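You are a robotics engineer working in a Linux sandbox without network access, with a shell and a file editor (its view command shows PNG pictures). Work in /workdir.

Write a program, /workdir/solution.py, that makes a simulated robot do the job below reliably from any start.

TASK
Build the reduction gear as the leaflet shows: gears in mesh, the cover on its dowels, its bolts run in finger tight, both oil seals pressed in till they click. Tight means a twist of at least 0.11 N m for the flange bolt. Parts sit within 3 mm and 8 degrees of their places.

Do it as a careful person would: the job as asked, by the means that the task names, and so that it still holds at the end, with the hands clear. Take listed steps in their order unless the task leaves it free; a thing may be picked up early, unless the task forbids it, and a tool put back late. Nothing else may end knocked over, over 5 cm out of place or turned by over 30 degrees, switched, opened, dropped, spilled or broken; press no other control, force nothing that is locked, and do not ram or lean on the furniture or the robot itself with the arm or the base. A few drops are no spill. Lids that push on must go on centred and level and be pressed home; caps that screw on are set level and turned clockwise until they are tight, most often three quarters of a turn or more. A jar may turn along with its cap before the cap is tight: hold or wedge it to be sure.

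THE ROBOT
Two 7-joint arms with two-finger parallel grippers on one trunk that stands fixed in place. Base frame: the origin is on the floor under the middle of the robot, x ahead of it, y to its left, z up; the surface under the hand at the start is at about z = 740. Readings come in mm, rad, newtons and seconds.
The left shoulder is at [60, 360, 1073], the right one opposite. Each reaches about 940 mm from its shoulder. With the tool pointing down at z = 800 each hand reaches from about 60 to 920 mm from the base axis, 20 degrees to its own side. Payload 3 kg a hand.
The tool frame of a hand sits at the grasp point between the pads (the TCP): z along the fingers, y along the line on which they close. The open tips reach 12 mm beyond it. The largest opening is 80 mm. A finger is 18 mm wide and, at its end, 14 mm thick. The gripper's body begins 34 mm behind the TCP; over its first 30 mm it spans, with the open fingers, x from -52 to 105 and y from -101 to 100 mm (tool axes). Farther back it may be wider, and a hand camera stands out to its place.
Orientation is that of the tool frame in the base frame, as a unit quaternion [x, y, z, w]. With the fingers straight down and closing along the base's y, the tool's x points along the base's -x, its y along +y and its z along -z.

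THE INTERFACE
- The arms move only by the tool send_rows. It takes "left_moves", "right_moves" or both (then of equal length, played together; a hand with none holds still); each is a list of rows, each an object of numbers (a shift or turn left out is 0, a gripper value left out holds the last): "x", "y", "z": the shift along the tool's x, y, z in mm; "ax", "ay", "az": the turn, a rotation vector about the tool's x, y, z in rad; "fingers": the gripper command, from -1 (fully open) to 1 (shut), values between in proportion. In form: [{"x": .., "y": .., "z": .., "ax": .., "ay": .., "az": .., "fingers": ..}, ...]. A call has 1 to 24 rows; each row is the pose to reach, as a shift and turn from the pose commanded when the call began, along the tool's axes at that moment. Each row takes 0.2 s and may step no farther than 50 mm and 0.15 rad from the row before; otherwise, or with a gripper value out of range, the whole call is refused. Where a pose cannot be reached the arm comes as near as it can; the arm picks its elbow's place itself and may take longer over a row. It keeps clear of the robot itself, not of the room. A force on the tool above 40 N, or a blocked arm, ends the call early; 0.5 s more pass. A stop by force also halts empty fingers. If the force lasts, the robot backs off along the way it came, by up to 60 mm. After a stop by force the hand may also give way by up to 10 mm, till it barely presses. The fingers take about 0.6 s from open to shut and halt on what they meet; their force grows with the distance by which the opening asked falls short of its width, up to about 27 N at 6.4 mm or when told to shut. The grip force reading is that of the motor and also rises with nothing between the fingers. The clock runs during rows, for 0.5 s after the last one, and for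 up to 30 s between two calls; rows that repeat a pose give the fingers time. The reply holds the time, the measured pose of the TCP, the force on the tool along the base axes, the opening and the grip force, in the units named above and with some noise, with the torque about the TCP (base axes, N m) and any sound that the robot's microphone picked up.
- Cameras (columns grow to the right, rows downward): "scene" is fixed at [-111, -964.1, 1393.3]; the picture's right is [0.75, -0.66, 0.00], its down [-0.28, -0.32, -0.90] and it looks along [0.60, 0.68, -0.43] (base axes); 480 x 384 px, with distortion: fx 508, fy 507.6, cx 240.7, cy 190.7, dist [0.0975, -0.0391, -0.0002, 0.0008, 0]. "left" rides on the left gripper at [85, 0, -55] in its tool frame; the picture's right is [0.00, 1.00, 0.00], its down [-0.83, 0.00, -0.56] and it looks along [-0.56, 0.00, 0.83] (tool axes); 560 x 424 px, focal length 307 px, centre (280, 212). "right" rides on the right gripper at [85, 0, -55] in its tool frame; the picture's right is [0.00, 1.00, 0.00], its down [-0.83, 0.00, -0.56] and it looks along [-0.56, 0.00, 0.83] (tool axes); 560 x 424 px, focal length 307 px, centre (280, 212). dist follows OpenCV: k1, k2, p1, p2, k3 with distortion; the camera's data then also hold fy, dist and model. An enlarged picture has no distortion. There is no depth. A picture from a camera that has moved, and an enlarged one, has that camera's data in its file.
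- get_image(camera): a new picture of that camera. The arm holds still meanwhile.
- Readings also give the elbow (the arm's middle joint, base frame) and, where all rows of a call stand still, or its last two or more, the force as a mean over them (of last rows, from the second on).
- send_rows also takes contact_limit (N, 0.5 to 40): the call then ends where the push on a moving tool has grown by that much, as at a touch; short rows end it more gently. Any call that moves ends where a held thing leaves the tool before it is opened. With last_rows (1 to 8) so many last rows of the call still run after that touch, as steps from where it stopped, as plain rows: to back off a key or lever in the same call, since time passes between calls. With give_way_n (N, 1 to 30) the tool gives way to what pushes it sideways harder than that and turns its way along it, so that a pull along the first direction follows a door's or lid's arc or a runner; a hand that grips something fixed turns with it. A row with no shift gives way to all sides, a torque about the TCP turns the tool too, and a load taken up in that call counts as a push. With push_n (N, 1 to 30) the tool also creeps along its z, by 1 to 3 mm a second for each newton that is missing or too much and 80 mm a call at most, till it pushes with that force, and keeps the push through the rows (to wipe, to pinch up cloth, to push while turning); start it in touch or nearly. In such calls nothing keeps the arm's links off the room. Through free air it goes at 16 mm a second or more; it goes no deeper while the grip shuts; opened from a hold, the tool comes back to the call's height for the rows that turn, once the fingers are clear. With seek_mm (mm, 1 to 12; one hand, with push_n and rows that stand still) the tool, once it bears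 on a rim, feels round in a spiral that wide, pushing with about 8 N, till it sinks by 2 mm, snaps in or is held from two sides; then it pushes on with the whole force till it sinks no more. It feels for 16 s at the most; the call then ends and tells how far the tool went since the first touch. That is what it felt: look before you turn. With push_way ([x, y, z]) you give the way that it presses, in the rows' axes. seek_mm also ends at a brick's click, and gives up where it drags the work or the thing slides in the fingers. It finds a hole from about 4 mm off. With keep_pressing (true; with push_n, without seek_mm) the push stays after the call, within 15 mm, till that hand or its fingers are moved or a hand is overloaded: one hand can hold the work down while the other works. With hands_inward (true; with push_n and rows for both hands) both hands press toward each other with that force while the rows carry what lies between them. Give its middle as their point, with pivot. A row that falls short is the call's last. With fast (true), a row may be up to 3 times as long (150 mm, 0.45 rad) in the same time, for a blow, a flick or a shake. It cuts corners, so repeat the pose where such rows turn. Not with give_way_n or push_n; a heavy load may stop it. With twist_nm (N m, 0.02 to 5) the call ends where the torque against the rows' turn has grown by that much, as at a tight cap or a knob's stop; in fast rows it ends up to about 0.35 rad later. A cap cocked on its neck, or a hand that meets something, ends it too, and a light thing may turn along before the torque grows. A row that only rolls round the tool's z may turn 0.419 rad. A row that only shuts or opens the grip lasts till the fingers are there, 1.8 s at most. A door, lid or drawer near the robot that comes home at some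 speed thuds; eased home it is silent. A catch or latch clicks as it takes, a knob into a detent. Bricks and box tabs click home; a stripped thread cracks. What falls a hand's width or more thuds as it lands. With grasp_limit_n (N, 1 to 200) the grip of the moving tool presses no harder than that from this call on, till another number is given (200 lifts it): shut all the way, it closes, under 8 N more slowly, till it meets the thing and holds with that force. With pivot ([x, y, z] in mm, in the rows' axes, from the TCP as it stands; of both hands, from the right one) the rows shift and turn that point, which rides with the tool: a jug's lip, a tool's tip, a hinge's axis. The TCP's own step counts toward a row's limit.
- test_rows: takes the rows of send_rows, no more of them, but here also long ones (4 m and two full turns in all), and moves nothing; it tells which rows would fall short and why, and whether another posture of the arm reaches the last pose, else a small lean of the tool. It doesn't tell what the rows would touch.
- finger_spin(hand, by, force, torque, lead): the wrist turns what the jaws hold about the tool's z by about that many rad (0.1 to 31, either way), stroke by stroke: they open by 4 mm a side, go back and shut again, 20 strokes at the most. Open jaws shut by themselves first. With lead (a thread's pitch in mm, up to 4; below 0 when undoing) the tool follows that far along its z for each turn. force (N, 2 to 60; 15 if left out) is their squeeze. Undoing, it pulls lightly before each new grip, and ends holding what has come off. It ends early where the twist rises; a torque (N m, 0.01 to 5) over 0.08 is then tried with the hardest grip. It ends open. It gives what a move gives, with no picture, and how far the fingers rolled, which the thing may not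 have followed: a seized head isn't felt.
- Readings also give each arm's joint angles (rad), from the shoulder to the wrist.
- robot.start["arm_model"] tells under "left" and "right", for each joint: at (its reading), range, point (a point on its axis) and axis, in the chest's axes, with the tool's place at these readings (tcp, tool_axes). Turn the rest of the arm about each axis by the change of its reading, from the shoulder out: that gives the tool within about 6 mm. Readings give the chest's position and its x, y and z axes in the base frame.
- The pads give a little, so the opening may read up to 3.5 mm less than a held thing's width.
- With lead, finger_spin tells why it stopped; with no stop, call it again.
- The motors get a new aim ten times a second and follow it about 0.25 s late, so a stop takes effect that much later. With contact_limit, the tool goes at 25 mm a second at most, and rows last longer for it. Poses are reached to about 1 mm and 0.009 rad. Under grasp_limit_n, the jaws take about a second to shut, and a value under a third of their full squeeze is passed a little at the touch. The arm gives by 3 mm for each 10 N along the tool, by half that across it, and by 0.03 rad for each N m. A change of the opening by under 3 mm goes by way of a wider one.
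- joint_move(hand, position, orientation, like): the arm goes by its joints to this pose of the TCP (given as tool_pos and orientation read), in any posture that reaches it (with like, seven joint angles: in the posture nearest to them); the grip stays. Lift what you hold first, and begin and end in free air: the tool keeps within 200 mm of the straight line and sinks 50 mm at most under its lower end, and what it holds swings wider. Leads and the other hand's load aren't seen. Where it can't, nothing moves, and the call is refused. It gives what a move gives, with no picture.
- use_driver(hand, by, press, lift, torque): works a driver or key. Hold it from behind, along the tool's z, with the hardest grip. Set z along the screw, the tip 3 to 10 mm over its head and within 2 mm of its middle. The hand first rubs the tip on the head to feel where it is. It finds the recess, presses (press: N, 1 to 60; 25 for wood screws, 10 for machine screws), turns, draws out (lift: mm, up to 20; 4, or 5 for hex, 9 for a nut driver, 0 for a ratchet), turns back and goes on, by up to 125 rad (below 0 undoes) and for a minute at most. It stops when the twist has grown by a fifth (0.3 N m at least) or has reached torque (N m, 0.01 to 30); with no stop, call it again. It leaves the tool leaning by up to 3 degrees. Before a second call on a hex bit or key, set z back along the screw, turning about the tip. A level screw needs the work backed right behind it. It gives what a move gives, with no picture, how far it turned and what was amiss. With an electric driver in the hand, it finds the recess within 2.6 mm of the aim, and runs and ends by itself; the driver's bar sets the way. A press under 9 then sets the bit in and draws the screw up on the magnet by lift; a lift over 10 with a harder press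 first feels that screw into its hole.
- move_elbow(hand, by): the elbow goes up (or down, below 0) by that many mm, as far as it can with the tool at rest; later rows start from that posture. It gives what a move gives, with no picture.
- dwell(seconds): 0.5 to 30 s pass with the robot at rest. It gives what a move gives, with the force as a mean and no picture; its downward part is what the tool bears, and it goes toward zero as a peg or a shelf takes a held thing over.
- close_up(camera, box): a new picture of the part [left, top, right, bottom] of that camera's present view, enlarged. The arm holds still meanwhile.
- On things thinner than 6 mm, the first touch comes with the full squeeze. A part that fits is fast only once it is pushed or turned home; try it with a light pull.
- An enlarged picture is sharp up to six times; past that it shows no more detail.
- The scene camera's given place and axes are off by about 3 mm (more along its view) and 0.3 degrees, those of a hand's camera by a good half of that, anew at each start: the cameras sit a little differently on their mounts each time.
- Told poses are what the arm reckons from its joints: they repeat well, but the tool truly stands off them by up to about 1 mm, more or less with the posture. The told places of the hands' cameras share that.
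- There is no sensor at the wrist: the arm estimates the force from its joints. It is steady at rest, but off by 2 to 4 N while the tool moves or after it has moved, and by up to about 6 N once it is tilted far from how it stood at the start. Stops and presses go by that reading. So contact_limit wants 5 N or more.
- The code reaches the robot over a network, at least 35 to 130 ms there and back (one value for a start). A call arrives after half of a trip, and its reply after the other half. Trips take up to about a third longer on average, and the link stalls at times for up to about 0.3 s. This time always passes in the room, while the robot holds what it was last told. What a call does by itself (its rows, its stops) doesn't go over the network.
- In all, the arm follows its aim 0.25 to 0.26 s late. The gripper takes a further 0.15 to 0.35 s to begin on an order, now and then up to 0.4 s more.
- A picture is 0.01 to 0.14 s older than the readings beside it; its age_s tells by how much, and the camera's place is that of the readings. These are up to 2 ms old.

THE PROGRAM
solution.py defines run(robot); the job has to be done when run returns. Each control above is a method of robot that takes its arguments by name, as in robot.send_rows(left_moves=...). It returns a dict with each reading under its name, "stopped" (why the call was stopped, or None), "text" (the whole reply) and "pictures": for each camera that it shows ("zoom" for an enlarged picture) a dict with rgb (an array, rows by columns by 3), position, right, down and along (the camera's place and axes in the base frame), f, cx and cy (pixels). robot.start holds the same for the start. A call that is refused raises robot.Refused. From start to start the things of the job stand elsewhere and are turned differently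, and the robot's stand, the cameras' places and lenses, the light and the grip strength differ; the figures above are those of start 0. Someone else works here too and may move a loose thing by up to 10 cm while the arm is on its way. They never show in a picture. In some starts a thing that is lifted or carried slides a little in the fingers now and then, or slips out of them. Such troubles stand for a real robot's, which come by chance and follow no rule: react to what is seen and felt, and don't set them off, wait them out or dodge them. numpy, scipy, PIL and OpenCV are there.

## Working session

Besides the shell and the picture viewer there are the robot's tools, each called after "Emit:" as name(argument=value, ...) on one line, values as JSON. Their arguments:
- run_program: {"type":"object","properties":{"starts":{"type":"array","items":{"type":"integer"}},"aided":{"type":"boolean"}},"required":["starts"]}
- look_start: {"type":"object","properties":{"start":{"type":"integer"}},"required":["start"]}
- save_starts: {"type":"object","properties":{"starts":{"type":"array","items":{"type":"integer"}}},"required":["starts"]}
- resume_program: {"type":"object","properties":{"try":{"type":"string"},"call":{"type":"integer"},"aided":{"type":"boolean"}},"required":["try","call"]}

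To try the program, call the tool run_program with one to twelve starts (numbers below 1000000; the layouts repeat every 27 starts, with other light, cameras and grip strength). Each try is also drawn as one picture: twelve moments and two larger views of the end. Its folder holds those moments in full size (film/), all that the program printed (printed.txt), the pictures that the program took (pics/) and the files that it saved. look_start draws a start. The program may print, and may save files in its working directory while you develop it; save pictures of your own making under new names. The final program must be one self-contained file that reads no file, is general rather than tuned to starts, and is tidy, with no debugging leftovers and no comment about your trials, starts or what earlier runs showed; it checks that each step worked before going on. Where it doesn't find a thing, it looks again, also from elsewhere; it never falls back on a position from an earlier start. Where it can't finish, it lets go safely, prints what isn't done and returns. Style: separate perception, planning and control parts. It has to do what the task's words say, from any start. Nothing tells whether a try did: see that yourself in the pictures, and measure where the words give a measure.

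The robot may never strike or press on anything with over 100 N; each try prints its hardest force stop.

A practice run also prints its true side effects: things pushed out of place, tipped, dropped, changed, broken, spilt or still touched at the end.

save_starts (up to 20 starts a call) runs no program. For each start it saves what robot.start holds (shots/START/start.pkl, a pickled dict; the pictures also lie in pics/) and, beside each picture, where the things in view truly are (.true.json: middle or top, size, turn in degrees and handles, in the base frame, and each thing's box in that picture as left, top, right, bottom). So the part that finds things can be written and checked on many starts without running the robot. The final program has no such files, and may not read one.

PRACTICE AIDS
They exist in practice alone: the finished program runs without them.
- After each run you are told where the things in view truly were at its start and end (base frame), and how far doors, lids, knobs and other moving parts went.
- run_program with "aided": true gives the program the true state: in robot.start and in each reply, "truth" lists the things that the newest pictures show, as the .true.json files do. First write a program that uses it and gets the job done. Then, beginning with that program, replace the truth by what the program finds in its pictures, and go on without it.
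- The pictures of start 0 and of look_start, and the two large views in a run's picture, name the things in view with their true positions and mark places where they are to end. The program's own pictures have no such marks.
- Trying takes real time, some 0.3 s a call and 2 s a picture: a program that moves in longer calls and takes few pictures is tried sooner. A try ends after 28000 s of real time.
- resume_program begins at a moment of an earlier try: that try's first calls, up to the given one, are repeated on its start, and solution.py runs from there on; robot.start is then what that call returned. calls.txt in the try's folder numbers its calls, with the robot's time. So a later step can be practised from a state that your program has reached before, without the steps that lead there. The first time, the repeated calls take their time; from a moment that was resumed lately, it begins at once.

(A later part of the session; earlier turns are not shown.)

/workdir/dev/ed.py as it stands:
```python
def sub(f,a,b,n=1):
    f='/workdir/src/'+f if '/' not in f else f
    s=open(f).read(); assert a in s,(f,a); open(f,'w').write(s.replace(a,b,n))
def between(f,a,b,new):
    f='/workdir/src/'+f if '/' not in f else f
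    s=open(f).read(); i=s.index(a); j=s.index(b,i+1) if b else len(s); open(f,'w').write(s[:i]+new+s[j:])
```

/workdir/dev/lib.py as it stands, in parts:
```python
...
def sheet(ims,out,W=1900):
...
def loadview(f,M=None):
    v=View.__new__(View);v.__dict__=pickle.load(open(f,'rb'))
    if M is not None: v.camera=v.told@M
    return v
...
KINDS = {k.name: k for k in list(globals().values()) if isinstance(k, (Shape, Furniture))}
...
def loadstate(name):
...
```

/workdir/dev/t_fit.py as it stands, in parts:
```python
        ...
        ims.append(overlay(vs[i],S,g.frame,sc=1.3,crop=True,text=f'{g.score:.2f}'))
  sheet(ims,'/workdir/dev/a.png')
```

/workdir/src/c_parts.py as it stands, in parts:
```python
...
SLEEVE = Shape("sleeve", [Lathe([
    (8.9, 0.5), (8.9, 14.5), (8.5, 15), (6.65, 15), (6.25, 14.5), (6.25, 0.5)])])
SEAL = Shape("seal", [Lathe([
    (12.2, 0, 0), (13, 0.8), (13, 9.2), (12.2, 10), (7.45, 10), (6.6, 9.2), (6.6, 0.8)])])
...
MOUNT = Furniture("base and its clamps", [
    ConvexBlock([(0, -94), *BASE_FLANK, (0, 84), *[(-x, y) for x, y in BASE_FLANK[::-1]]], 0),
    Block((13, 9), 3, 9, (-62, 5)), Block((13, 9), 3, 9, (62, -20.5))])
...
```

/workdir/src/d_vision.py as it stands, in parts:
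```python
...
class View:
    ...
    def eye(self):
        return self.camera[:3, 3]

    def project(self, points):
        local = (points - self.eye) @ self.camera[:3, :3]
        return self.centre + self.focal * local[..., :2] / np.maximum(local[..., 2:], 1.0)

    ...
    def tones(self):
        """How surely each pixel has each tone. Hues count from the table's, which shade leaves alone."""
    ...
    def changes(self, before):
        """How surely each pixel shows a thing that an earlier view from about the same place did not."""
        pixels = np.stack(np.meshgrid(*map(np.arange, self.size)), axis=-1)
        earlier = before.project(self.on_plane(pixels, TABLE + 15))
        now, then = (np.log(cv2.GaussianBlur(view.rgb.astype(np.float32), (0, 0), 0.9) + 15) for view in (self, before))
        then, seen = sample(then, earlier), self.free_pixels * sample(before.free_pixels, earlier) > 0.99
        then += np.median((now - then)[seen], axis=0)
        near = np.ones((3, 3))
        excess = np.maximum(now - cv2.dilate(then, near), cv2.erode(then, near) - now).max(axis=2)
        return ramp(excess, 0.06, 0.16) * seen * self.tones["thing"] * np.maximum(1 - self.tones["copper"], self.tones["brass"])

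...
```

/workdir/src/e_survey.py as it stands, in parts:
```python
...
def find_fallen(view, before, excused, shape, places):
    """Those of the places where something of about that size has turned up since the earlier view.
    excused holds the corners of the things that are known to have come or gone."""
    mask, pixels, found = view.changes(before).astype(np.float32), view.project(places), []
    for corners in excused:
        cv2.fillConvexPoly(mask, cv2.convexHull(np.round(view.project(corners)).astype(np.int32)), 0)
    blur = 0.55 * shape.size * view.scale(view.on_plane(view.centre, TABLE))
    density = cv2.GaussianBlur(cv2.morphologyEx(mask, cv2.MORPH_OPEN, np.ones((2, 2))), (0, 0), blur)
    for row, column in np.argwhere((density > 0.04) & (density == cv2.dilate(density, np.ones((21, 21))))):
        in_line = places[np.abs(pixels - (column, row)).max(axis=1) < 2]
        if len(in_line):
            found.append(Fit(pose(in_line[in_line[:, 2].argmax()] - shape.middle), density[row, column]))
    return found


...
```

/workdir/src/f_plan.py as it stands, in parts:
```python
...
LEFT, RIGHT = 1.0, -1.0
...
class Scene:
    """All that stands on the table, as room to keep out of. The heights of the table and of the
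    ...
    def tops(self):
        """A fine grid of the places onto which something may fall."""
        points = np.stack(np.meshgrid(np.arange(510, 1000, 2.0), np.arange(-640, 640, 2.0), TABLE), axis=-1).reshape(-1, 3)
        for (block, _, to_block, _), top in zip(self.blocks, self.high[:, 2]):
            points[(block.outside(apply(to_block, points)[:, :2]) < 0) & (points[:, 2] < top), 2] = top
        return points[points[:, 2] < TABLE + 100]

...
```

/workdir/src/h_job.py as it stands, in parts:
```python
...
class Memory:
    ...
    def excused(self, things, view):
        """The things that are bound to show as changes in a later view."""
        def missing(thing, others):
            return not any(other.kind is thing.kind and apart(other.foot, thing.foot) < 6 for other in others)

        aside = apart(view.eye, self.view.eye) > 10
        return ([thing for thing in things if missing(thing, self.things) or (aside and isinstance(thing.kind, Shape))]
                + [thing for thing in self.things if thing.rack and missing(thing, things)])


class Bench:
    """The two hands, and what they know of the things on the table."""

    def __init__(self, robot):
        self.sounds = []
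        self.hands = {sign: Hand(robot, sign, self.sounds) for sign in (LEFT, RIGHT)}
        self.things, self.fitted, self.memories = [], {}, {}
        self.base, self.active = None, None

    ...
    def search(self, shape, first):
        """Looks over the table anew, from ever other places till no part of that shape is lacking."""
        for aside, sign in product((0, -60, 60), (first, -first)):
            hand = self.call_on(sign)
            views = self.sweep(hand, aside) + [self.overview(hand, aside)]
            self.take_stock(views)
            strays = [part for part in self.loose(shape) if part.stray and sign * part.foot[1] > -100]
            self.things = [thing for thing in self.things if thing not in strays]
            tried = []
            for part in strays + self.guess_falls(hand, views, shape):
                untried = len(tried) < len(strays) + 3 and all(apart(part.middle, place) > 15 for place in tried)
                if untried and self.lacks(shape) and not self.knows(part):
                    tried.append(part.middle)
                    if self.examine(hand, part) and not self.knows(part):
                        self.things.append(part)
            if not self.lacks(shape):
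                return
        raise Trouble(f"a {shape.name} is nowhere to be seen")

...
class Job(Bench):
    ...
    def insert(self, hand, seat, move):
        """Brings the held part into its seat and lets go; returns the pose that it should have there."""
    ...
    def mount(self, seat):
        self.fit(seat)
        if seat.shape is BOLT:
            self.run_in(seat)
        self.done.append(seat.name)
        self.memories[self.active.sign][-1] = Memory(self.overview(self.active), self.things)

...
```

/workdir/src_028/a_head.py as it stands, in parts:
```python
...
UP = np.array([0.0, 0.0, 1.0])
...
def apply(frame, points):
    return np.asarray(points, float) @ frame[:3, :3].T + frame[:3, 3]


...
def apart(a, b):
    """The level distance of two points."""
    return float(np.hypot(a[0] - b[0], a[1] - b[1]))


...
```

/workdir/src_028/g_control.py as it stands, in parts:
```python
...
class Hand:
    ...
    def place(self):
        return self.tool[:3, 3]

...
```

```bash
cd /workdir && cp -r src src_033 && for s in 37 41 42 43; do echo "--- $s"; grep -v -E "^  (v[0-9]|[0-9]+ (gap|lower|stroke|push)|plan )|^STATE|^==" runs/033_start$s/log.txt | cut -c1-200 | grep -v "heard" | tail -n +4; done
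```

```text
--- 37
sleeve: the sleeve is not where it was
  search0256 right guesses 40 2 s [754.  -4. 772.] | [826. -20. 772.] | [760. -60. 772.] | [804. -70. 772.] | [752. -12. 772.] | [ 716. -358.  822.]
     middle [ 765.23 -318.27  747.5 ] axis [ 0. -0.  1.]
     middle [ 765.31 -318.37  747.5 ] axis [-0.  0.  1.]
     middle [ 745.01 -225.    747.5 ] axis [-0.  0.  1.]
     middle [600.16 128.14 745.  ] axis [ 0. -0.  1.]
  892 move right z 104.6 err [-0.29 -0.15 -5.06] F [ 0.4 -2.5  0.2] gap 16.1 j [ 0.17  1.11  0.5   0.95 -0.63  1.12 -1.95] {}
  917 move left z 104.1 err [ 0.04  0.23 -5.24] F [ 0.7  0.5 -1.7] gap 16.1 j [ 0.23  1.09  0.38  0.94 -0.5   1.1  -1.99] {}
The gear is built.
END call 921 t 1601.7 wall 2214
--- 41
    [75 send_rows t=128.8] stopped in row 11 (left hand): the held thing left the tool; the commanded pose is now the measured one
lower output bearing: the bearing slipped out of the fingers
  search0087 left guesses 5 2 s [692.  44. 745.] | [690.  48. 745.] | [694.  44. 745.] | [792.  18. 769.] | [778. -16. 769.]
     middle [697.55  47.21 750.75] axis [-0.43  0.    0.9 ]
     middle [698.61  46.48 751.85] axis [-0.43 -0.    0.9 ]
upper gear: the gear is not where it was
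  search0268 left guesses 12 2 s [860. 452. 748.] | [754. -14. 771.] | [818. -14. 771.] | [810.  22. 771.] | [818. 182. 762.] | [826. 218. 762.]
     middle [861.29 453.99 747.5 ] axis [-0. -0.  1.]
     middle [861.32 453.9  747.5 ] axis [-0. -0.  1.]
upper output bearing: the bearing slipped out of the fingers
  search0378 left guesses 24 2 s [758.  14. 769.] | [820.  16. 769.] | [730. 100. 755.] | [730. 100. 755.] | [730. 104. 755.] | [754. -36. 769.]
     middle [770.19  13.59 746.19] axis [0.45 0.01 0.89]
     middle [808.31  18.96 784.71] axis [-0.36 -0.14  0.92]
     middle [730.21 104.57 754.15] axis [0.01 0.   1.  ]
     middle [730.22 104.77 754.57] axis [0.01 0.   1.  ]
  938 move right z 101.9 err [-0.19  0.03 -7.72] F [-2.4  1.  -1.5] gap 16.1 j [ 0.2   1.11  0.44  0.94 -0.57  1.11 -1.98] {}
  963 move left z 102.8 err [-0.24  0.33 -6.21] F [ 0.7 -1.3 -0.7] gap 16.1 j [ 0.31  1.07  0.22  0.95 -0.35  1.07 -2.05] {}
The gear is built.
END call 967 t 1635.6 wall 2262
--- 42
lower gear: the gear is not where it was
  search0214 left guesses 15 2 s [616. 516. 748.] | [812. 212. 762.] | [812.   0. 772.] | [812. 218. 762.] | [806.  24. 772.] | [822. 198. 762.]
     middle [618.9  512.62 747.5 ] axis [-0.  0.  1.]
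     middle [618.8  512.94 747.5 ] axis [-0.  0.  1.]
sleeve: the sleeve slipped out of the fingers
  search0284 right guesses 47 2 s [826. -18. 772.] | [748.  -6. 772.] | [750. -40. 772.] | [ 798. -366.  748.] | [ 794. -356.  748.] | [798. -74. 772.]
     middle [ 796.88 -359.28  747.5 ] axis [0. 0. 1.]
     middle [ 796.92 -359.28  747.5 ] axis [-0. -0.  1.]
  907 move right z 104.4 err [ 0.02  0.05 -5.28] F [-0.8 -2.8  1.4] gap 16.1 j [ 0.18  1.12  0.5   0.93 -0.62  1.13 -1.96] {}
  932 move left z 104.6 err [-0.71  0.07 -5.32] F [ 0.6 -1.2 -0.5] gap 16.1 j [ 0.23  1.08  0.38  0.96 -0.5   1.09 -1.99] {}
The gear is built.
END call 936 t 1598.5 wall 2231
--- 43
input shaft: the long pinion shaft slipped out of the fingers
  search0276 left guesses 6 2 s [750.   8. 778.] | [822.   8. 778.] | [812. 226. 768.] | [824. 276. 768.] | [810. 230. 768.] | [812. 216. 768.]
     middle [823.71 323.92 788.05] axis [ 0. -0.  1.]
     middle [823.78 324.02 788.22] axis [ 0. -0.  1.]
upper middle bearing: the bearing slipped out of the fingers
  search0321 left guesses 23 2 s [752.   6. 769.] | [826.   6. 769.] | [836. 340. 759.] | [826. 282. 759.] | [804.  54. 769.] | [830. 290. 759.]
     middle [734.39 302.78 745.  ] axis [-0. -0.  1.]
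     middle [734.61 302.97 745.  ] axis [-0.  0.  1.]
  580 move right z 177.0 err [-3.44  1.83  0.94] F [-1.   0.8 -0.3] gap 17.2 j [-0.56  0.19  0.48  2.23 -0.18  0.66 -2.83] {}
  892 move right z 104.2 err [-0.44  0.01 -5.44] F [-1.   0.1 -0.2] gap 16.1 j [ 0.2   1.1   0.45  0.94 -0.57  1.11 -1.98] {}
  917 move left z 103.7 err [-0.39  0.25 -6.21] F [-0.1 -0.7 -1.3] gap 16.9 j [ 0.23  1.09  0.37  0.95 -0.5   1.1  -2.  ] {}
The gear is built.
END call 921 t 1607.7 wall 2330
```

View /workdir/runs/033_start41/film.png

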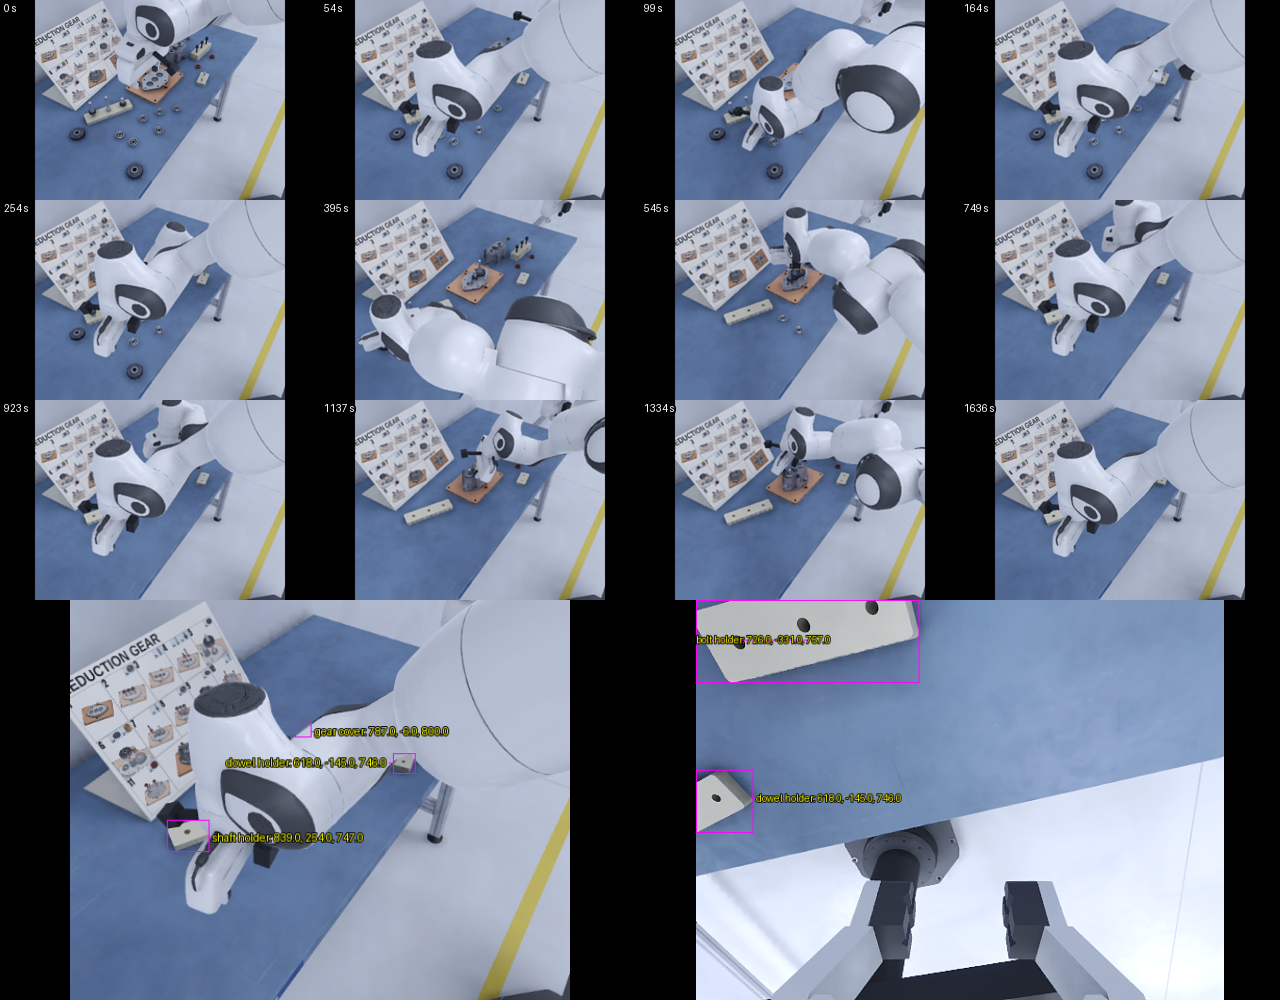

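```bash
cd /workdir && cut -c1-170 runs/033_start41/log.txt | grep -v -E "^STATE| gap [0-9.]+ -> " | sed -n 4,260p
```

```text
base and its clamps 791,-0,0; fixture 791,-5,0; leaflet 973,114,3; bolt rack 728,-331,-3; bolt 730,-283,-3; bolt 728,-331,-3; bolt 725,-379,-3; dowel rack 620,-145,12; do
== lower middle bearing
  v0048_1 standing bearing 0.88 [-63.86 317.64 -24.2 ] yaw -0.0 tilt [-0.08 -0.07]
  plan left bearing strain 22.2 lean 15 pick 12 place -12 
  50 lower err [-0.32 -0.27  0.81] F [ 0.  -1.6 -0.6]
  51 lower err [-0.02 -0.37  0.01] F [ 0.3 -1.4 -0.5]
  v0056_2 held bearing 0.81 moved [ 0.06 -0.07  0.13] turned [ 0.01 -0.06  0.  ] gap 30.4
  v0057_3 refine base 0.97 [ 0.08 -0.23  0.15] yaw -0.0 tilt [0.01 0.01]
  61 lower err [-0.09 -0.24  0.2 ] F [ 1.8 -0.8 -0.1]
  v0064_4 seated bearing 0.80 [ 0.09 -0.33 -5.19] yaw -23.8 tilt [0.23 0.01]
== lower output bearing
  v0069_5 standing bearing 0.89 [-122.19  140.03  -23.87] yaw -0.0 tilt [0.04 0.03]
  plan left bearing strain 26.1 lean 22 pick -6 place -40 
  71 lower err [ 0.24 -0.22 -0.2 ] F [-0.5 -1.4  0.4] j [ 0.36  0.74 -0.08  1.99 -0.61  0.04 -2.33] bend 6
  72 lower err [ 0.44 -0.22 -0.4 ] F [ 0.4 -1.2  0.5] j [ 0.37  0.75 -0.09  1.99 -0.61  0.03 -2.33] bend 6
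    [75 send_rows t=128.8] stopped in row 11 (left hand): the held thing left the tool; the commanded pose is now the measured one
lower output bearing: the bearing slipped out of the fingers
  search0087 left guesses 5 2 s [692.  44. 745.] | [690.  48. 745.] | [694.  44. 745.] | [792.  18. 769.] | [778. -16. 769.]
     middle [697.55  47.21 750.75] axis [-0.43  0.    0.9 ]
  v0091_6 stray bearing 0.80 [-90.42  46.99 -17.41] yaw 4.4 tilt [-24.6    0.02]
     middle [698.61  46.48 751.85] axis [-0.43 -0.    0.9 ]
  v0096_7 stray bearing 0.81 [-89.34  46.27 -16.31] yaw 5.8 tilt [-24.73  -0.07]
  plan right bearing strain 25.6 lean 15 pick 5 place -44 
  98 lower err [ 0.68 -0.07  0.61] F [-0.8  0.1 -1.4] j [ 0.98  1.03 -0.54  1.61 -0.75  0.03 -1.68] bend 22
  99 lower err [ 0.05 -0.27 -0.49] F [-3.5 -0.6 -1. ] j [ 0.98  1.05 -0.54  1.6  -0.75  0.03 -1.68] bend 22
  v0104_8 held bearing 0.80 moved [0.19 0.11 0.34] turned [ 0.2   0.25 -0.  ] gap 30.7
  v0105_9 refine base 0.94 [-0.   -0.12  0.21] yaw -0.0 tilt [ 0.   -0.01]
  109 lower err [ 0.3  -0.02 -0.42] F [-4.1  0.1 -2.7]
  v0112_10 seated bearing 0.83 [ -0.11 -38.64  -4.82] yaw -44.7 tilt [-0.22  0.03]
== lower input bearing
  v0118_11 standing bearing 0.92 [-171.98   83.35  -24.65] yaw -0.0 tilt [-0.07 -0.09]
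  plan left bearing strain 24.7 lean 15 pick -12 place 44 
  120 lower err [ 0.6  -0.16  0.2 ] F [ 0.5 -0.7  0.9]
  121 lower err [0.3  0.54 0.  ] F [ 0.9 -0.3  2.1]
  v0126_12 held bearing 0.83 moved [-0.11 -0.11 -0.09] turned [-0.12 -0.01  0.  ] gap 30.4
  v0127_13 refine base 0.95 [0.07 0.35 0.25] yaw -0.0 tilt [-0.  0.]
  131 lower err [ 0.3  -0.02  0.1 ] F [ 0.9 -2.2  0.5]
  v0134_14 seated bearing 0.84 [ 0.16 38.56 -4.96] yaw 56.1 tilt [-0.13 -0.17]
== left dowel
  v0141_15 standing dowel 0.74 [-175.53 -124.05  -19.22] yaw 12.0 tilt [-0.   -0.01]
  plan right dowel strain 27.6 lean 26 pick -6 place 40 
  144 lower err [0.83 0.66 0.34] F [-1.7  1.6 -0.1]
  145 lower err [-0.47 -0.04  0.14] F [-2.6  0.6 -2.3]
  v0150_16 held dowel 0.73 moved [0.08 0.05 0.33] turned [-0.23  0.04  0.  ] gap 6.8
  v0151_17 refine base 0.82 [ 0.   -0.29  0.15] yaw 0.0 tilt [-0.01 -0.01]
  155 lower err [-0.23  0.02 -0.  ] F [-2.3  1.9 -2.7]
  v0158_18 seated dowel 0.58 [  0.02  71.4  -13.46] yaw 57.7 tilt [0.35 0.2 ]
== near dowel
  v0164_19 standing dowel 0.79 [-167.61 -166.35  -19.95] yaw 12.0 tilt [ 0.   -0.02]
  plan right dowel strain 22.4 lean 18 pick -0 place -4 
  167 lower err [-0.34  0.95  0.82] F [-1.  -0.2 -3. ]
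  168 lower err [ 0.36  0.35 -0.18] F [-2.7 -0.1  0.4]
  v0173_20 held dowel 0.65 moved [-0.12  0.12 -0.  ] turned [-0.07  0.    0.  ] gap 7.1
  v0174_21 refine base 0.75 [0.06 0.19 0.05] yaw -0.1 tilt [ 0.   -0.01]
  178 lower err [ 0.07  0.14 -0.57] F [-1.1  1.1 -1.8]
  v0181_22 seated dowel 0.64 [-43.94 -20.04 -13.94] yaw 7.9 tilt [ 0.18 -0.48]
== middle shaft
  v0187_23 standing short pinion shaft 0.64 [ 19.48 200.02 -20.03] yaw 47.0 tilt [0.03 0.03]
  plan left short pinion shaft strain 23.9 lean 16 pick 5 place -12 
  189 lower err [0.02 0.19 0.87] F [ 1.1 -0.7  0.6]
  190 lower err [0.32 0.39 0.37] F [ 0.2 -0.6  0. ]
  v0194_24 held short pinion shaft 0.51 moved [ 0.   -0.07 -0.16] turned [ 0.37 -0.2  -0.07] gap 11.5
  v0195_25 refine bearing 0.77 [-0.1   0.01 -5.05] yaw -23.8 tilt [-0.03  0.04]
  199 lower err [ 0.07 -0.12  1.84] F [-1.1 -0.5  3.9]
  200 lower err [ 0.27 -0.22  1.84] F [-1.7 -0.4  5.2]
  v0202_26 held short pinion shaft 0.55 moved [-0.07 -0.02 -2.1 ] turned [-0.29 -0.73 -0.14] gap 11.2
  v0203_27 refine bearing 0.78 [-0.23 -0.01 -5.27] yaw -23.8 tilt [-0.06  0.06]
  207 lower err [0.01 0.12 0.39] F [ 0.  -0.8 -1. ]
  v0210_28 seated short pinion shaft 0.61 [ 0.01  0.27 -4.44] yaw 90.2 tilt [0.45 0.09]
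== output shaft
  v0215_29 standing output shaft 0.57 [ 49.51 254.26 -19.58] yaw -87.8 tilt [-0.04  0.13]
  plan left output shaft strain 22.8 lean 16 pick 8 place -16 
  217 lower err [-0.48 -0.28  0.36] F [-0.3 -1.4 -0.1]
  218 lower err [0.52 0.12 0.36] F [-0.4 -1.4  0.1]
  v0222_30 held output shaft 0.54 moved [ 0.09 -0.03  0.2 ] turned [ 0.25 -0.04 -0.34] gap 11.5
  v0223_31 refine bearing 0.77 [ -0.2  -38.48  -5.09] yaw -44.7 tilt [0.02 0.1 ]
  227 lower err [ 0.25  0.36 -0.17] F [-0.7 -0.4 -0.2]
  v0230_32 seated output shaft 0.73 [  0.14 -38.39  -5.08] yaw -82.0 tilt [0.06 0.  ]
== lower gear
  v0235_33 standing gear 0.72 [-200.14  400.48  -23.56] yaw 18.1 tilt [-0.02  0.03]
  plan left gear strain 46.8 lean 38 pick 101 place -55 
  237 lower err [ 0.34 -0.97  0.52] F [ 0.5 -1.7 -1. ] j [ 1.11  1.1  -0.97  2.08  0.43  0.7  -1.42] bend 50
  238 lower err [-0.26 -0.07 -0.28] F [-0.2 -1.4 -1.1] j [ 1.1   1.11 -0.96  2.08  0.43  0.7  -1.41] bend 49
  v0243_34 held gear 0.82 moved [ 1.06 -0.05 -3.36] turned [ 0.1  -0.06 -1.15] gap 54.6
  v0244_35 refine output shaft 0.00 [ -0.  -38.3  -5. ] yaw -82.0 tilt [0. 0.]
  248 lower err [ 0.16 -0.57  0.23] F [ 1.2 -1.1 -2.3] j [-0.02  1.28  0.69  1.25 -0.67  0.25 -3.43] bend 18
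  v0251_36 seated gear 0.75 [  0.33 -38.43   8.44] yaw -82.6 tilt [ 0.43 -0.12]
== upper gear
  v0256_37 standing gear 0.05 [ 64.02 403.85 -23.63] yaw 151.3 tilt [ 0.06 -0.  ]
upper gear: the gear is not where it was
  search0268 left guesses 12 2 s [860. 452. 748.] | [754. -14. 771.] | [818. -14. 771.] | [810.  22. 771.] | [818. 182. 762.] | [826. 218. 762.]
     middle [861.29 453.99 747.5 ] axis [-0. -0.  1.]
  v0272_38 stray gear 0.68 [ 71.31 453.72 -23.65] yaw -9.1 tilt [-0. -0.]
     middle [861.32 453.9  747.5 ] axis [-0. -0.  1.]
  v0276_39 stray gear 0.69 [ 71.34 453.64 -23.65] yaw 101.7 tilt [-0. -0.]
  plan left gear strain 24.5 lean 22 pick 19 place -38 
  278 lower err [ 0.08  0.88 -0.39] F [ 1.3 -0.4 -0.2]
  279 lower err [-0.02  0.48 -0.19] F [ 1.5 -0.7 -0.9]
  v0283_40 held gear 0.81 moved [ 0.12 -0.07  0.62] turned [-0.03 -0.07  0.02] gap 54.9
  v0284_41 refine short pinion shaft 0.51 [ 0.35  0.17 -4.64] yaw 90.0 tilt [0.03 0.01]
  288 lower err [-0.2   0.01 -0.42] F [ 1.5 -1.3 -2.1]
  v0291_42 seated gear 0.79 [ 0.23  0.28 23.41] yaw -135.2 tilt [-0.18  0.03]
== sleeve
  v0298_43 standing sleeve 0.93 [  58.74 -413.58  -23.07] yaw -0.0 tilt [-0.07 -0.03]
  plan right sleeve strain 22.2 lean 20 pick -18 place 8 
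  301 lower err [ 0.4  -0.16  0.35] F [-1.7  2.1 -1.3]
  302 lower err [-0.1   0.14 -0.05] F [-2.5  0.5 -0.6]
  v0306_44 held sleeve 0.80 moved [-0.03  0.11  0.45] turned [-0.08  0.25  0.  ] gap 17.1
  v0307_45 refine output shaft 0.76 [  0.45 -38.31  -4.6 ] yaw -79.0 tilt [-0.03 -0.06]
  311 lower err [ 0.17  0.15 -0.13] F [-2.8  1.7 -0.2]
  v0314_46 seated sleeve 0.77 [  0.6  -38.59  23.69] yaw 26.0 tilt [-0.07 -0.05]
== input shaft
  v0320_47 standing long pinion shaft 0.80 [ 77.43 309.75 -20.12] yaw 17.0 tilt [0.05 0.04]
  plan left long pinion shaft strain 22.3 lean 16 pick 11 place -13 
  322 lower err [-0.28 -0.29 -0.35] F [ 0.5  0.4 -0.1]
  323 lower err [ 0.12 -0.19  0.35] F [ 0.3  0.6 -0.6]
  v0327_48 held long pinion shaft 0.65 moved [-0.09 -0.05 -0.26] turned [-0.05 -0.11  0.18] gap 11.8
  v0328_49 refine bearing 0.79 [-0.03 38.19 -5.07] yaw 56.1 tilt [0.04 0.07]
  332 lower err [-0.11 -0.25  0.11] F [ 1.7 -2.5 -1.7]
  v0335_50 seated long pinion shaft 0.72 [-0.1  38.12 -4.53] yaw -7.1 tilt [ 0.16 -0.02]
== upper middle bearing
  v0340_51 standing bearing 0.86 [-125.12  315.23  -23.76] yaw -0.0 tilt [-0.06 -0.03]
  plan left bearing strain 22.9 lean 15 pick 12 place -48 
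  342 lower err [ 0.51 -0.35  0.46] F [ 1.  -1.2 -1.4]
  343 lower err [0.11 0.95 0.06] F [ 0.7 -1.9 -0.9]
  v0347_52 held bearing 0.83 moved [ 0.01 -0.13  0.19] turned [ 0.06  0.   -0.  ] gap 30.4
  v0348_53 refine short pinion shaft 0.80 [ 0.52 -0.39 -4.51] yaw 90.2 tilt [-0.32  0.45]
  352 lower err [ 0.3   0.12 -0.3 ] F [ 0.4 -2.4 -1.3]
  v0355_54 seated bearing 0.82 [-0.    0.14 38.19] yaw -60.7 tilt [-0.2   0.26]
== upper output bearing
  v0360_55 standing bearing 0.84 [-86.2  205.76 -23.86] yaw -0.0 tilt [-0.1   0.02]
  plan left bearing strain 23.1 lean 15 pick 0 place -24 
  362 lower err [ 0.33 -0.26  0.79] F [ 0.7 -0.8  0.3]
  363 lower err [-0.57  0.44 -0.31] F [ 0.3 -1.4  0.3]
    [366 send_rows t=567.3] heard: thud | stopped in row 13 (left hand): the held thing left the tool; the commanded pose is now the measured one
upper output bearing: the bearing slipped out of the fingers
  search0378 left guesses 24 2 s [758.  14. 769.] | [820.  16. 769.] | [730. 100. 755.] | [730. 100. 755.] | [730. 104. 755.] | [754. -36. 769.]
     middle [770.19  13.59 746.19] axis [0.45 0.01 0.89]
  v0383_56 stray bearing 0.10 [-22.19  13.32 -21.92] yaw 0.5 tilt [25.88  0.33]
     middle [808.31  18.96 784.71] axis [-0.36 -0.14  0.92]
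  v0388_57 stray bearing 0.11 [20.01 19.42 16.46] yaw -3.7 tilt [-20.86  -8.14]
     middle [730.21 104.57 754.15] axis [0.01 0.   1.  ]
  v0392_58 stray bearing 0.78 [-59.92 104.33 -14.5 ] yaw -10.1 tilt [0.51 0.09]
     middle [730.22 104.77 754.57] axis [0.01 0.   1.  ]
  v0396_59 stray bearing 0.77 [-59.91 104.54 -14.08] yaw -15.6 tilt [0.35 0.03]
  plan left bearing strain 23.1 lean 15 pick -4 place -24 
  398 lower err [-0.01  0.26  0.17] F [ 0.8 -2.3  0.4]
  399 lower err [ 0.31 -0.14 -0.24] F [ 0.9 -1.7 -1.1]
  v0403_60 held bearing 0.80 moved [-0.34 -0.14  0.29] turned [0.04 0.03 0.  ] gap 30.4
  v0404_61 refine output shaft 0.68 [  0.39 -38.75  -4.65] yaw -81.8 tilt [-0.05  0.12]
  408 lower err [-0.3  -0.2   0.22] F [ 0.9 -1.4 -0.2]
  v0411_62 seated bearing 0.83 [  0.37 -38.88  38.1 ] yaw -36.0 tilt [-0.11 -0.  ]
== upper input bearing
  v0416_63 standing bearing 0.85 [-172.    217.64  -23.88] yaw -0.0 tilt [-0.07 -0.04]
  plan left bearing strain 22.2 lean 15 pick 6 place -8 
  418 lower err [-0.17  0.17  0.49] F [-0.4 -1.2 -0.4] j [ 0.5   0.62 -0.2   2.23  0.14  0.07 -2.83] bend 6
  419 lower err [-0.47 -0.03 -0.31] F [-0.2 -1.4  0.2] j [ 0.49  0.64 -0.2   2.22  0.14  0.06 -2.83] bend 6
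  v0423_64 held bearing 0.80 moved [ 0.03 -0.08  0.1 ] turned [-0.1   0.01  0.  ] gap 30.7
  v0424_65 refine long pinion shaft 0.72 [-0.24 38.2  -4.8 ] yaw -7.1 tilt [0.09 0.  ]
  428 lower err [-0.09  0.17 -0.81] F [ 1.4 -2.1  0.1]
  v0431_66 seated bearing 0.83 [ 0.   38.12 37.82] yaw -14.2 tilt [-0.07  0.  ]
== cover
  v0437_67 standing cover 0.80 [  33.33 -227.74  -22.26] yaw -0.3 tilt [-0.09  0.05]
  plan right cover strain 32.8 lean 26 pick 42 place 42 
  439 lower err [0.84 0.25 0.21] F [-1.2  2.7 -1.2]
  440 lower err [0.34 0.15 0.21] F [-1.8  2.5 -1.2]
  v0444_68 held cover 0.69 moved [-0.25  0.33 -0.21] turned [ 0.09 -0.08  0.15] gap 27.6
  v0445_69 refine base 0.00 [0. 0. 0.] yaw 0.0 tilt [0. 0.]
  449 lower err [0.61 0.29 1.03] F [-1.   1.1 -2.4]
  v0452_70 seated cover 0.76 [ 0.07 -0.05  1.55] yaw -0.2 tilt [ 0.47 -0.08]
== right bolt
  v0457_71 standing bolt 0.87 [ -65.52 -378.95  -19.66] yaw -2.6 tilt [-0.07 -0.01]
  plan right bolt strain 37.9 lean 10 pick -33 place 4 
  459 lower err [-0.2   0.49  0.09] F [-2.8  2.9 -1.7]
  460 lower err [0.3  0.19 0.39] F [-2.1  2.1 -1. ]
  v0464_72 held bolt 0.70 moved [-0.03  0.14  0.2 ] turned [0.29 0.21 0.08] gap 12.1
  v0465_73 refine cover 0.64 [ 0.81 -0.17  0.47] yaw -0.3 tilt [ 0.01 -0.02]
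  469 lower err [ 0.37  0.37 -1.1 ] F [ 0.4  2.4 -1.7]
  v0472_74 seated bolt 0.78 [  0.66 -82.4    0.25] yaw 34.1 tilt [0.05 0.08]
  v0474_75 bolt bolt 0.66 [ -0.03 -82.86   0.31] yaw 33.8 tilt [0. 0.]
  477 lower err [-0.07  0.41  0.45] F [-3.1  1.  -2.5]
  596 stroke gap 13.6 T [0.11, -0.21, 0.13]
  v0599_76 bolt bolt 0.71 [  0.24 -82.96  -5.91] yaw -30.0 tilt [0. 0.]
  602 lower err [-0.02 -0.01  0.01] F [-1.9  0.6 -0.8]
  604 stroke gap 13.6 T [-0.01, -0.09, 0.33]
== near bolt
  v0610_77 standing bolt 0.88 [ -63.21 -331.18  -19.73] yaw 57.1 tilt [ 0.02 -0.01]
  plan right bolt strain 38.3 lean 10 pick -33 place 16 
  612 lower err [-0.52 -0.29  0.45] F [-1.4  1.6 -1.4]
  613 lower err [0.38 0.41 0.45] F [-3.5  2.1 -1.2]
  v0617_78 held bolt 0.73 moved [-0.    0.18  0.31] turned [ 0.36  0.23 -0.09] gap 12.1
  v0618_79 refine cover 0.56 [0.57 0.09 0.7 ] yaw -0.2 tilt [0.01 0.01]
  622 lower err [ 0.16 -0.32 -0.82] F [-3.5  3.  -1.7]
  v0625_80 seated bolt 0.77 [-37.01  30.13   0.29] yaw 106.2 tilt [0.02 0.07]
  v0628_81 bolt bolt 0.74 [-38.31  31.1   -0.68] yaw -13.8 tilt [0. 0.]
  631 lower err [-0.16  0.07 -0.05] F [ 0.4 -1.1  0.1]
  750 stroke gap 13.6 T [0.39, 0.26, -0.12]
  v0753_82 bolt bolt 0.73 [-38.01  30.85  -6.24] yaw -13.4 tilt [0. 0.]
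  756 lower err [ 0.41 -0.14  0.1 ] F [-0.4 -2.2 -0.3]
  758 stroke gap 13.6 T [0.18, 0.28, -0.06]
== far bolt
  v0765_83 standing bolt 0.87 [ -61.26 -283.21  -19.63] yaw 57.1 tilt [ 0.01 -0.  ]
  plan right bolt strain 50.6 lean 28 pick -33 place 12 
  767 lower err [-0.25 -0.06 -0.86] F [ 0.5  2.3 -2.8]
  768 lower err [0.15 0.24 0.24] F [-0.5  2.1 -1.5]
  v0772_84 held bolt 0.60 moved [-0.26  0.1  -0.04] turned [-0.04  0.27  0.2 ] gap 12.1
  v0773_85 refine cover 0.78 [ 1.03 -0.21  1.22] yaw -0.1 tilt [ 0.02 -0.  ]
  777 lower err [-0.6  -0.19 -0.22] F [-4.   2.4 -1.2]
  v0780_86 seated bolt 0.62 [38.29 29.91  0.75] yaw 101.8 tilt [-0.43 -0.16]
  v0783_87 bolt bolt 0.68 [37.08 30.73 -0.21] yaw -18.0 tilt [0. 0.]
  786 lower err [ 0.36 -0.64 -0.06] F [ 0.6 -1.1 -1.3]
  904 stroke gap 13.6 T [0.33, 0.36, -0.01]
  v0907_88 bolt bolt 0.65 [36.82 30.73 -6.47] yaw -19.9 tilt [0. 0.]
  910 lower err [ 0.28  0.5  -0.16] F [ 1.5 -1.6  0.1]
  912 stroke gap 13.6 T [0.21, 0.15, -0.01]
== output seal
  v0919_89 standing seal 0.75 [-129.28 -331.85  -23.77] yaw -0.0 tilt [-0.06 -0.05]
  plan right seal strain 23.2 lean 15 pick -12 place 52 
  921 lower err [0.59 0.22 0.08] F [-2.3 -0.1 -1. ]
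  922 lower err [-0.31  0.12  0.08] F [-1.3  0.9 -2.7]
  v0926_90 held seal 0.69 moved [0.08 0.14 0.08] turned [-0.09  0.   -0.  ] gap 25.1
  v0927_91 refine output shaft 0.80 [  0.32 -38.16  -4.69] yaw -78.3 tilt [-0.05 -0.17]
  931 lower err [ 0.4   0.05 -0.32] F [-3.9  2.7 -1.9]
  936 lower err [-0.29 -0.27  2.78] F [-1.6  1.9 -1.7]
    [937 send_rows t=1586.2] heard: snap
  937 push went [ 0.4  0.5 -2.7] z 79.7 F [-6.4  0.5 10.3]
  938 move right z 101.9 err [-0.19  0.03 -7.72] F [-2.4  1.  -1.5] gap 16.1 j [ 0.2   1.11  0.44  0.94 -0.57  1.11 -1.98] {}
== input seal
  v0943_92 standing seal 0.74 [-107.57 -218.47  -23.74] yaw -0.0 tilt [-0.02 -0.04]
  plan right seal strain 23.3 lean 15 pick 0 place 40 
  945 lower err [ 0.17 -0.45 -0.41] F [-1.6  2.4 -0.7]
  946 lower err [-0.33  0.35 -0.31] F [-0.9  2.7 -1.1]
  v0950_93 held seal 0.68 moved [0.27 0.15 0.16] turned [-0.11  0.    0.  ] gap 25.1
  v0951_94 refine long pinion shaft 0.75 [ 0.45 38.74 -4.08] yaw -5.0 tilt [-0.15 -0.14]
  955 lower err [-0.52  0.1  -0.23] F [-1.9 -0.2 -1.5]
  961 lower err [-0.74 -0.27  3.49] F [ 0.6 -1.7  0.2]
    [962 send_rows t=1626.6] heard: snap
  962 push went [ 0.2 -0.2 -3.3] z 79.8 F [-4.   0.5  9.2]
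  963 move left z 102.8 err [-0.24  0.33 -6.21] F [ 0.7 -1.3 -0.7] gap 16.1 j [ 0.31  1.07  0.22  0.95 -0.35  1.07 -2.05] {}
The gear is built.
END call 967 t 1635.6 wall 2262
```

```bash
cd /workdir && cat > /tmp/e4.py <<'EOF'
import sys; sys.path.insert(0,'/workdir/dev')
from ed import *
D,E,H='d_vision.py','e_survey.py','h_job.py'
sub(D,'''        """How surely each pixel shows a thing that an earlier view from about the same place did not."""''','''        """How surely each pixel has changed since an earlier view from about the same place."""''')
sub(D,''' * seen * self.tones["thing"] * np.maximum(1 - self.tones["copper"], self.tones["brass"])''',' * seen')
sub(E,'''    mask, pixels, found = view.changes(before).astype(np.float32), view.project(places), []
''','''    mask = np.float32(view.changes(before) * view.tones[{SLEEVE: "brass", SEAL: "red"}.get(shape, "grey")])
    pixels, found = view.project(places), []
''')
between(H,'''        aside = apart(view.eye''','class Bench:','''        new = [thing for thing in things if missing(thing, self.things)]
        aside = apart(view.eye, self.view.eye) > 10
        built_on = [mount for mount in things if mount.kind is MOUNT and any(apart(part.foot, mount.foot) < 85 for part in new)]
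        return (new + built_on + [thing for thing in things if aside and isinstance(thing.kind, Shape)]
                + [thing for thing in self.things if thing.rack and missing(thing, things)])


''')
sub(H,'len(strays) + 3','len(strays) + 4')
EOF
python /tmp/e4.py; cd dev; cat > t_search.py <<'EOF'
from lib import *
ims=[]
for spec in sys.argv[1:]:
    name,sh=spec.split(':');shape=KINDS[sh]
    st=loadstate(name);V=[loadview(f'/workdir/runs/{name}_{k}.pkl') for k in range(5)]
    sign=LEFT if V[0].eye[1]>0 else RIGHT
    places=Scene(st['things']).tops()+min(shape.radius,shape.height/2)*UP;F=[]
    for k,(v,m) in enumerate(zip(V,st['mem'][sign])):
        ex=Scene(m.excused(st['things'],v)).corners
        F+=[(f.score,k,apply(f.frame,shape.middle)) for f in find_fallen(v,m.view,ex,shape,places)]
        mask=np.float32(v.changes(m.view)*v.tones[{SLEEVE:'brass',SEAL:'red'}.get(shape,'grey')])
        for c in ex: cv2.fillConvexPoly(mask,cv2.convexHull(np.round(v.project(c)).astype(np.int32)),0)
        im=v.rgb*(1-mask[...,None])+mask[...,None]*(255,0,255)
        ims.append(cv2.resize(im.astype(np.uint8),None,fx=.6,fy=.6,interpolation=cv2.INTER_AREA))
    print(spec,' | '.join(f'{s:.2f} v{k} {p.round(0)}' for s,k,p in sorted(F,key=lambda f:-f[0])[:7]))
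sheet(ims,'a.png',1700)
EOF
python t_search.py 033_start41/search0087:bearing 033_start41/search0378:bearing 033_start41/search0378:dowel 033_start42/search0284:sleeve 033_start42/search0284:dowel "033_start43/search0276:long pinion shaft"
```

```text
033_start41/search0087:bearing 0.75 v2 [690.  44. 745.] | 0.69 v4 [690.  48. 745.] | 0.61 v3 [692.  44. 745.]
033_start41/search0378:bearing 0.60 v3 [730. 100. 755.] | 0.57 v2 [732. 102. 755.] | 0.55 v4 [730. 104. 755.]
033_start41/search0378:dowel 0.62 v3 [732.  98. 754.] | 0.61 v2 [734. 100. 754.] | 0.58 v4 [732. 100. 754.] | 0.17 v0 [726. 112. 754.] | 0.05 v0 [814. 220. 758.]
033_start42/search0284:sleeve 0.91 v2 [ 794. -366.  748.] | 0.80 v3 [ 794. -358.  748.] | 0.69 v0 [ 800. -360.  748.] | 0.45 v1 [ 796. -364.  748.] | 0.39 v4 [814. 250. 762.] | 0.30 v4 [824. 186. 762.] | 0.28 v0 [ 622. -162.  760.]
033_start42/search0284:dowel 0.59 v1 [ 696. -336.  818.] | 0.14 v0 [ 788. -362.  744.] | 0.13 v3 [ 790. -356.  744.] | 0.08 v2 [ 714. -110.  760.] | 0.07 v2 [ 792. -358.  744.] | 0.05 v2 [ 782. -122.  755.] | 0.05 v1 [ 786. -362.  744.]
033_start43/search0276:long pinion shaft 
```

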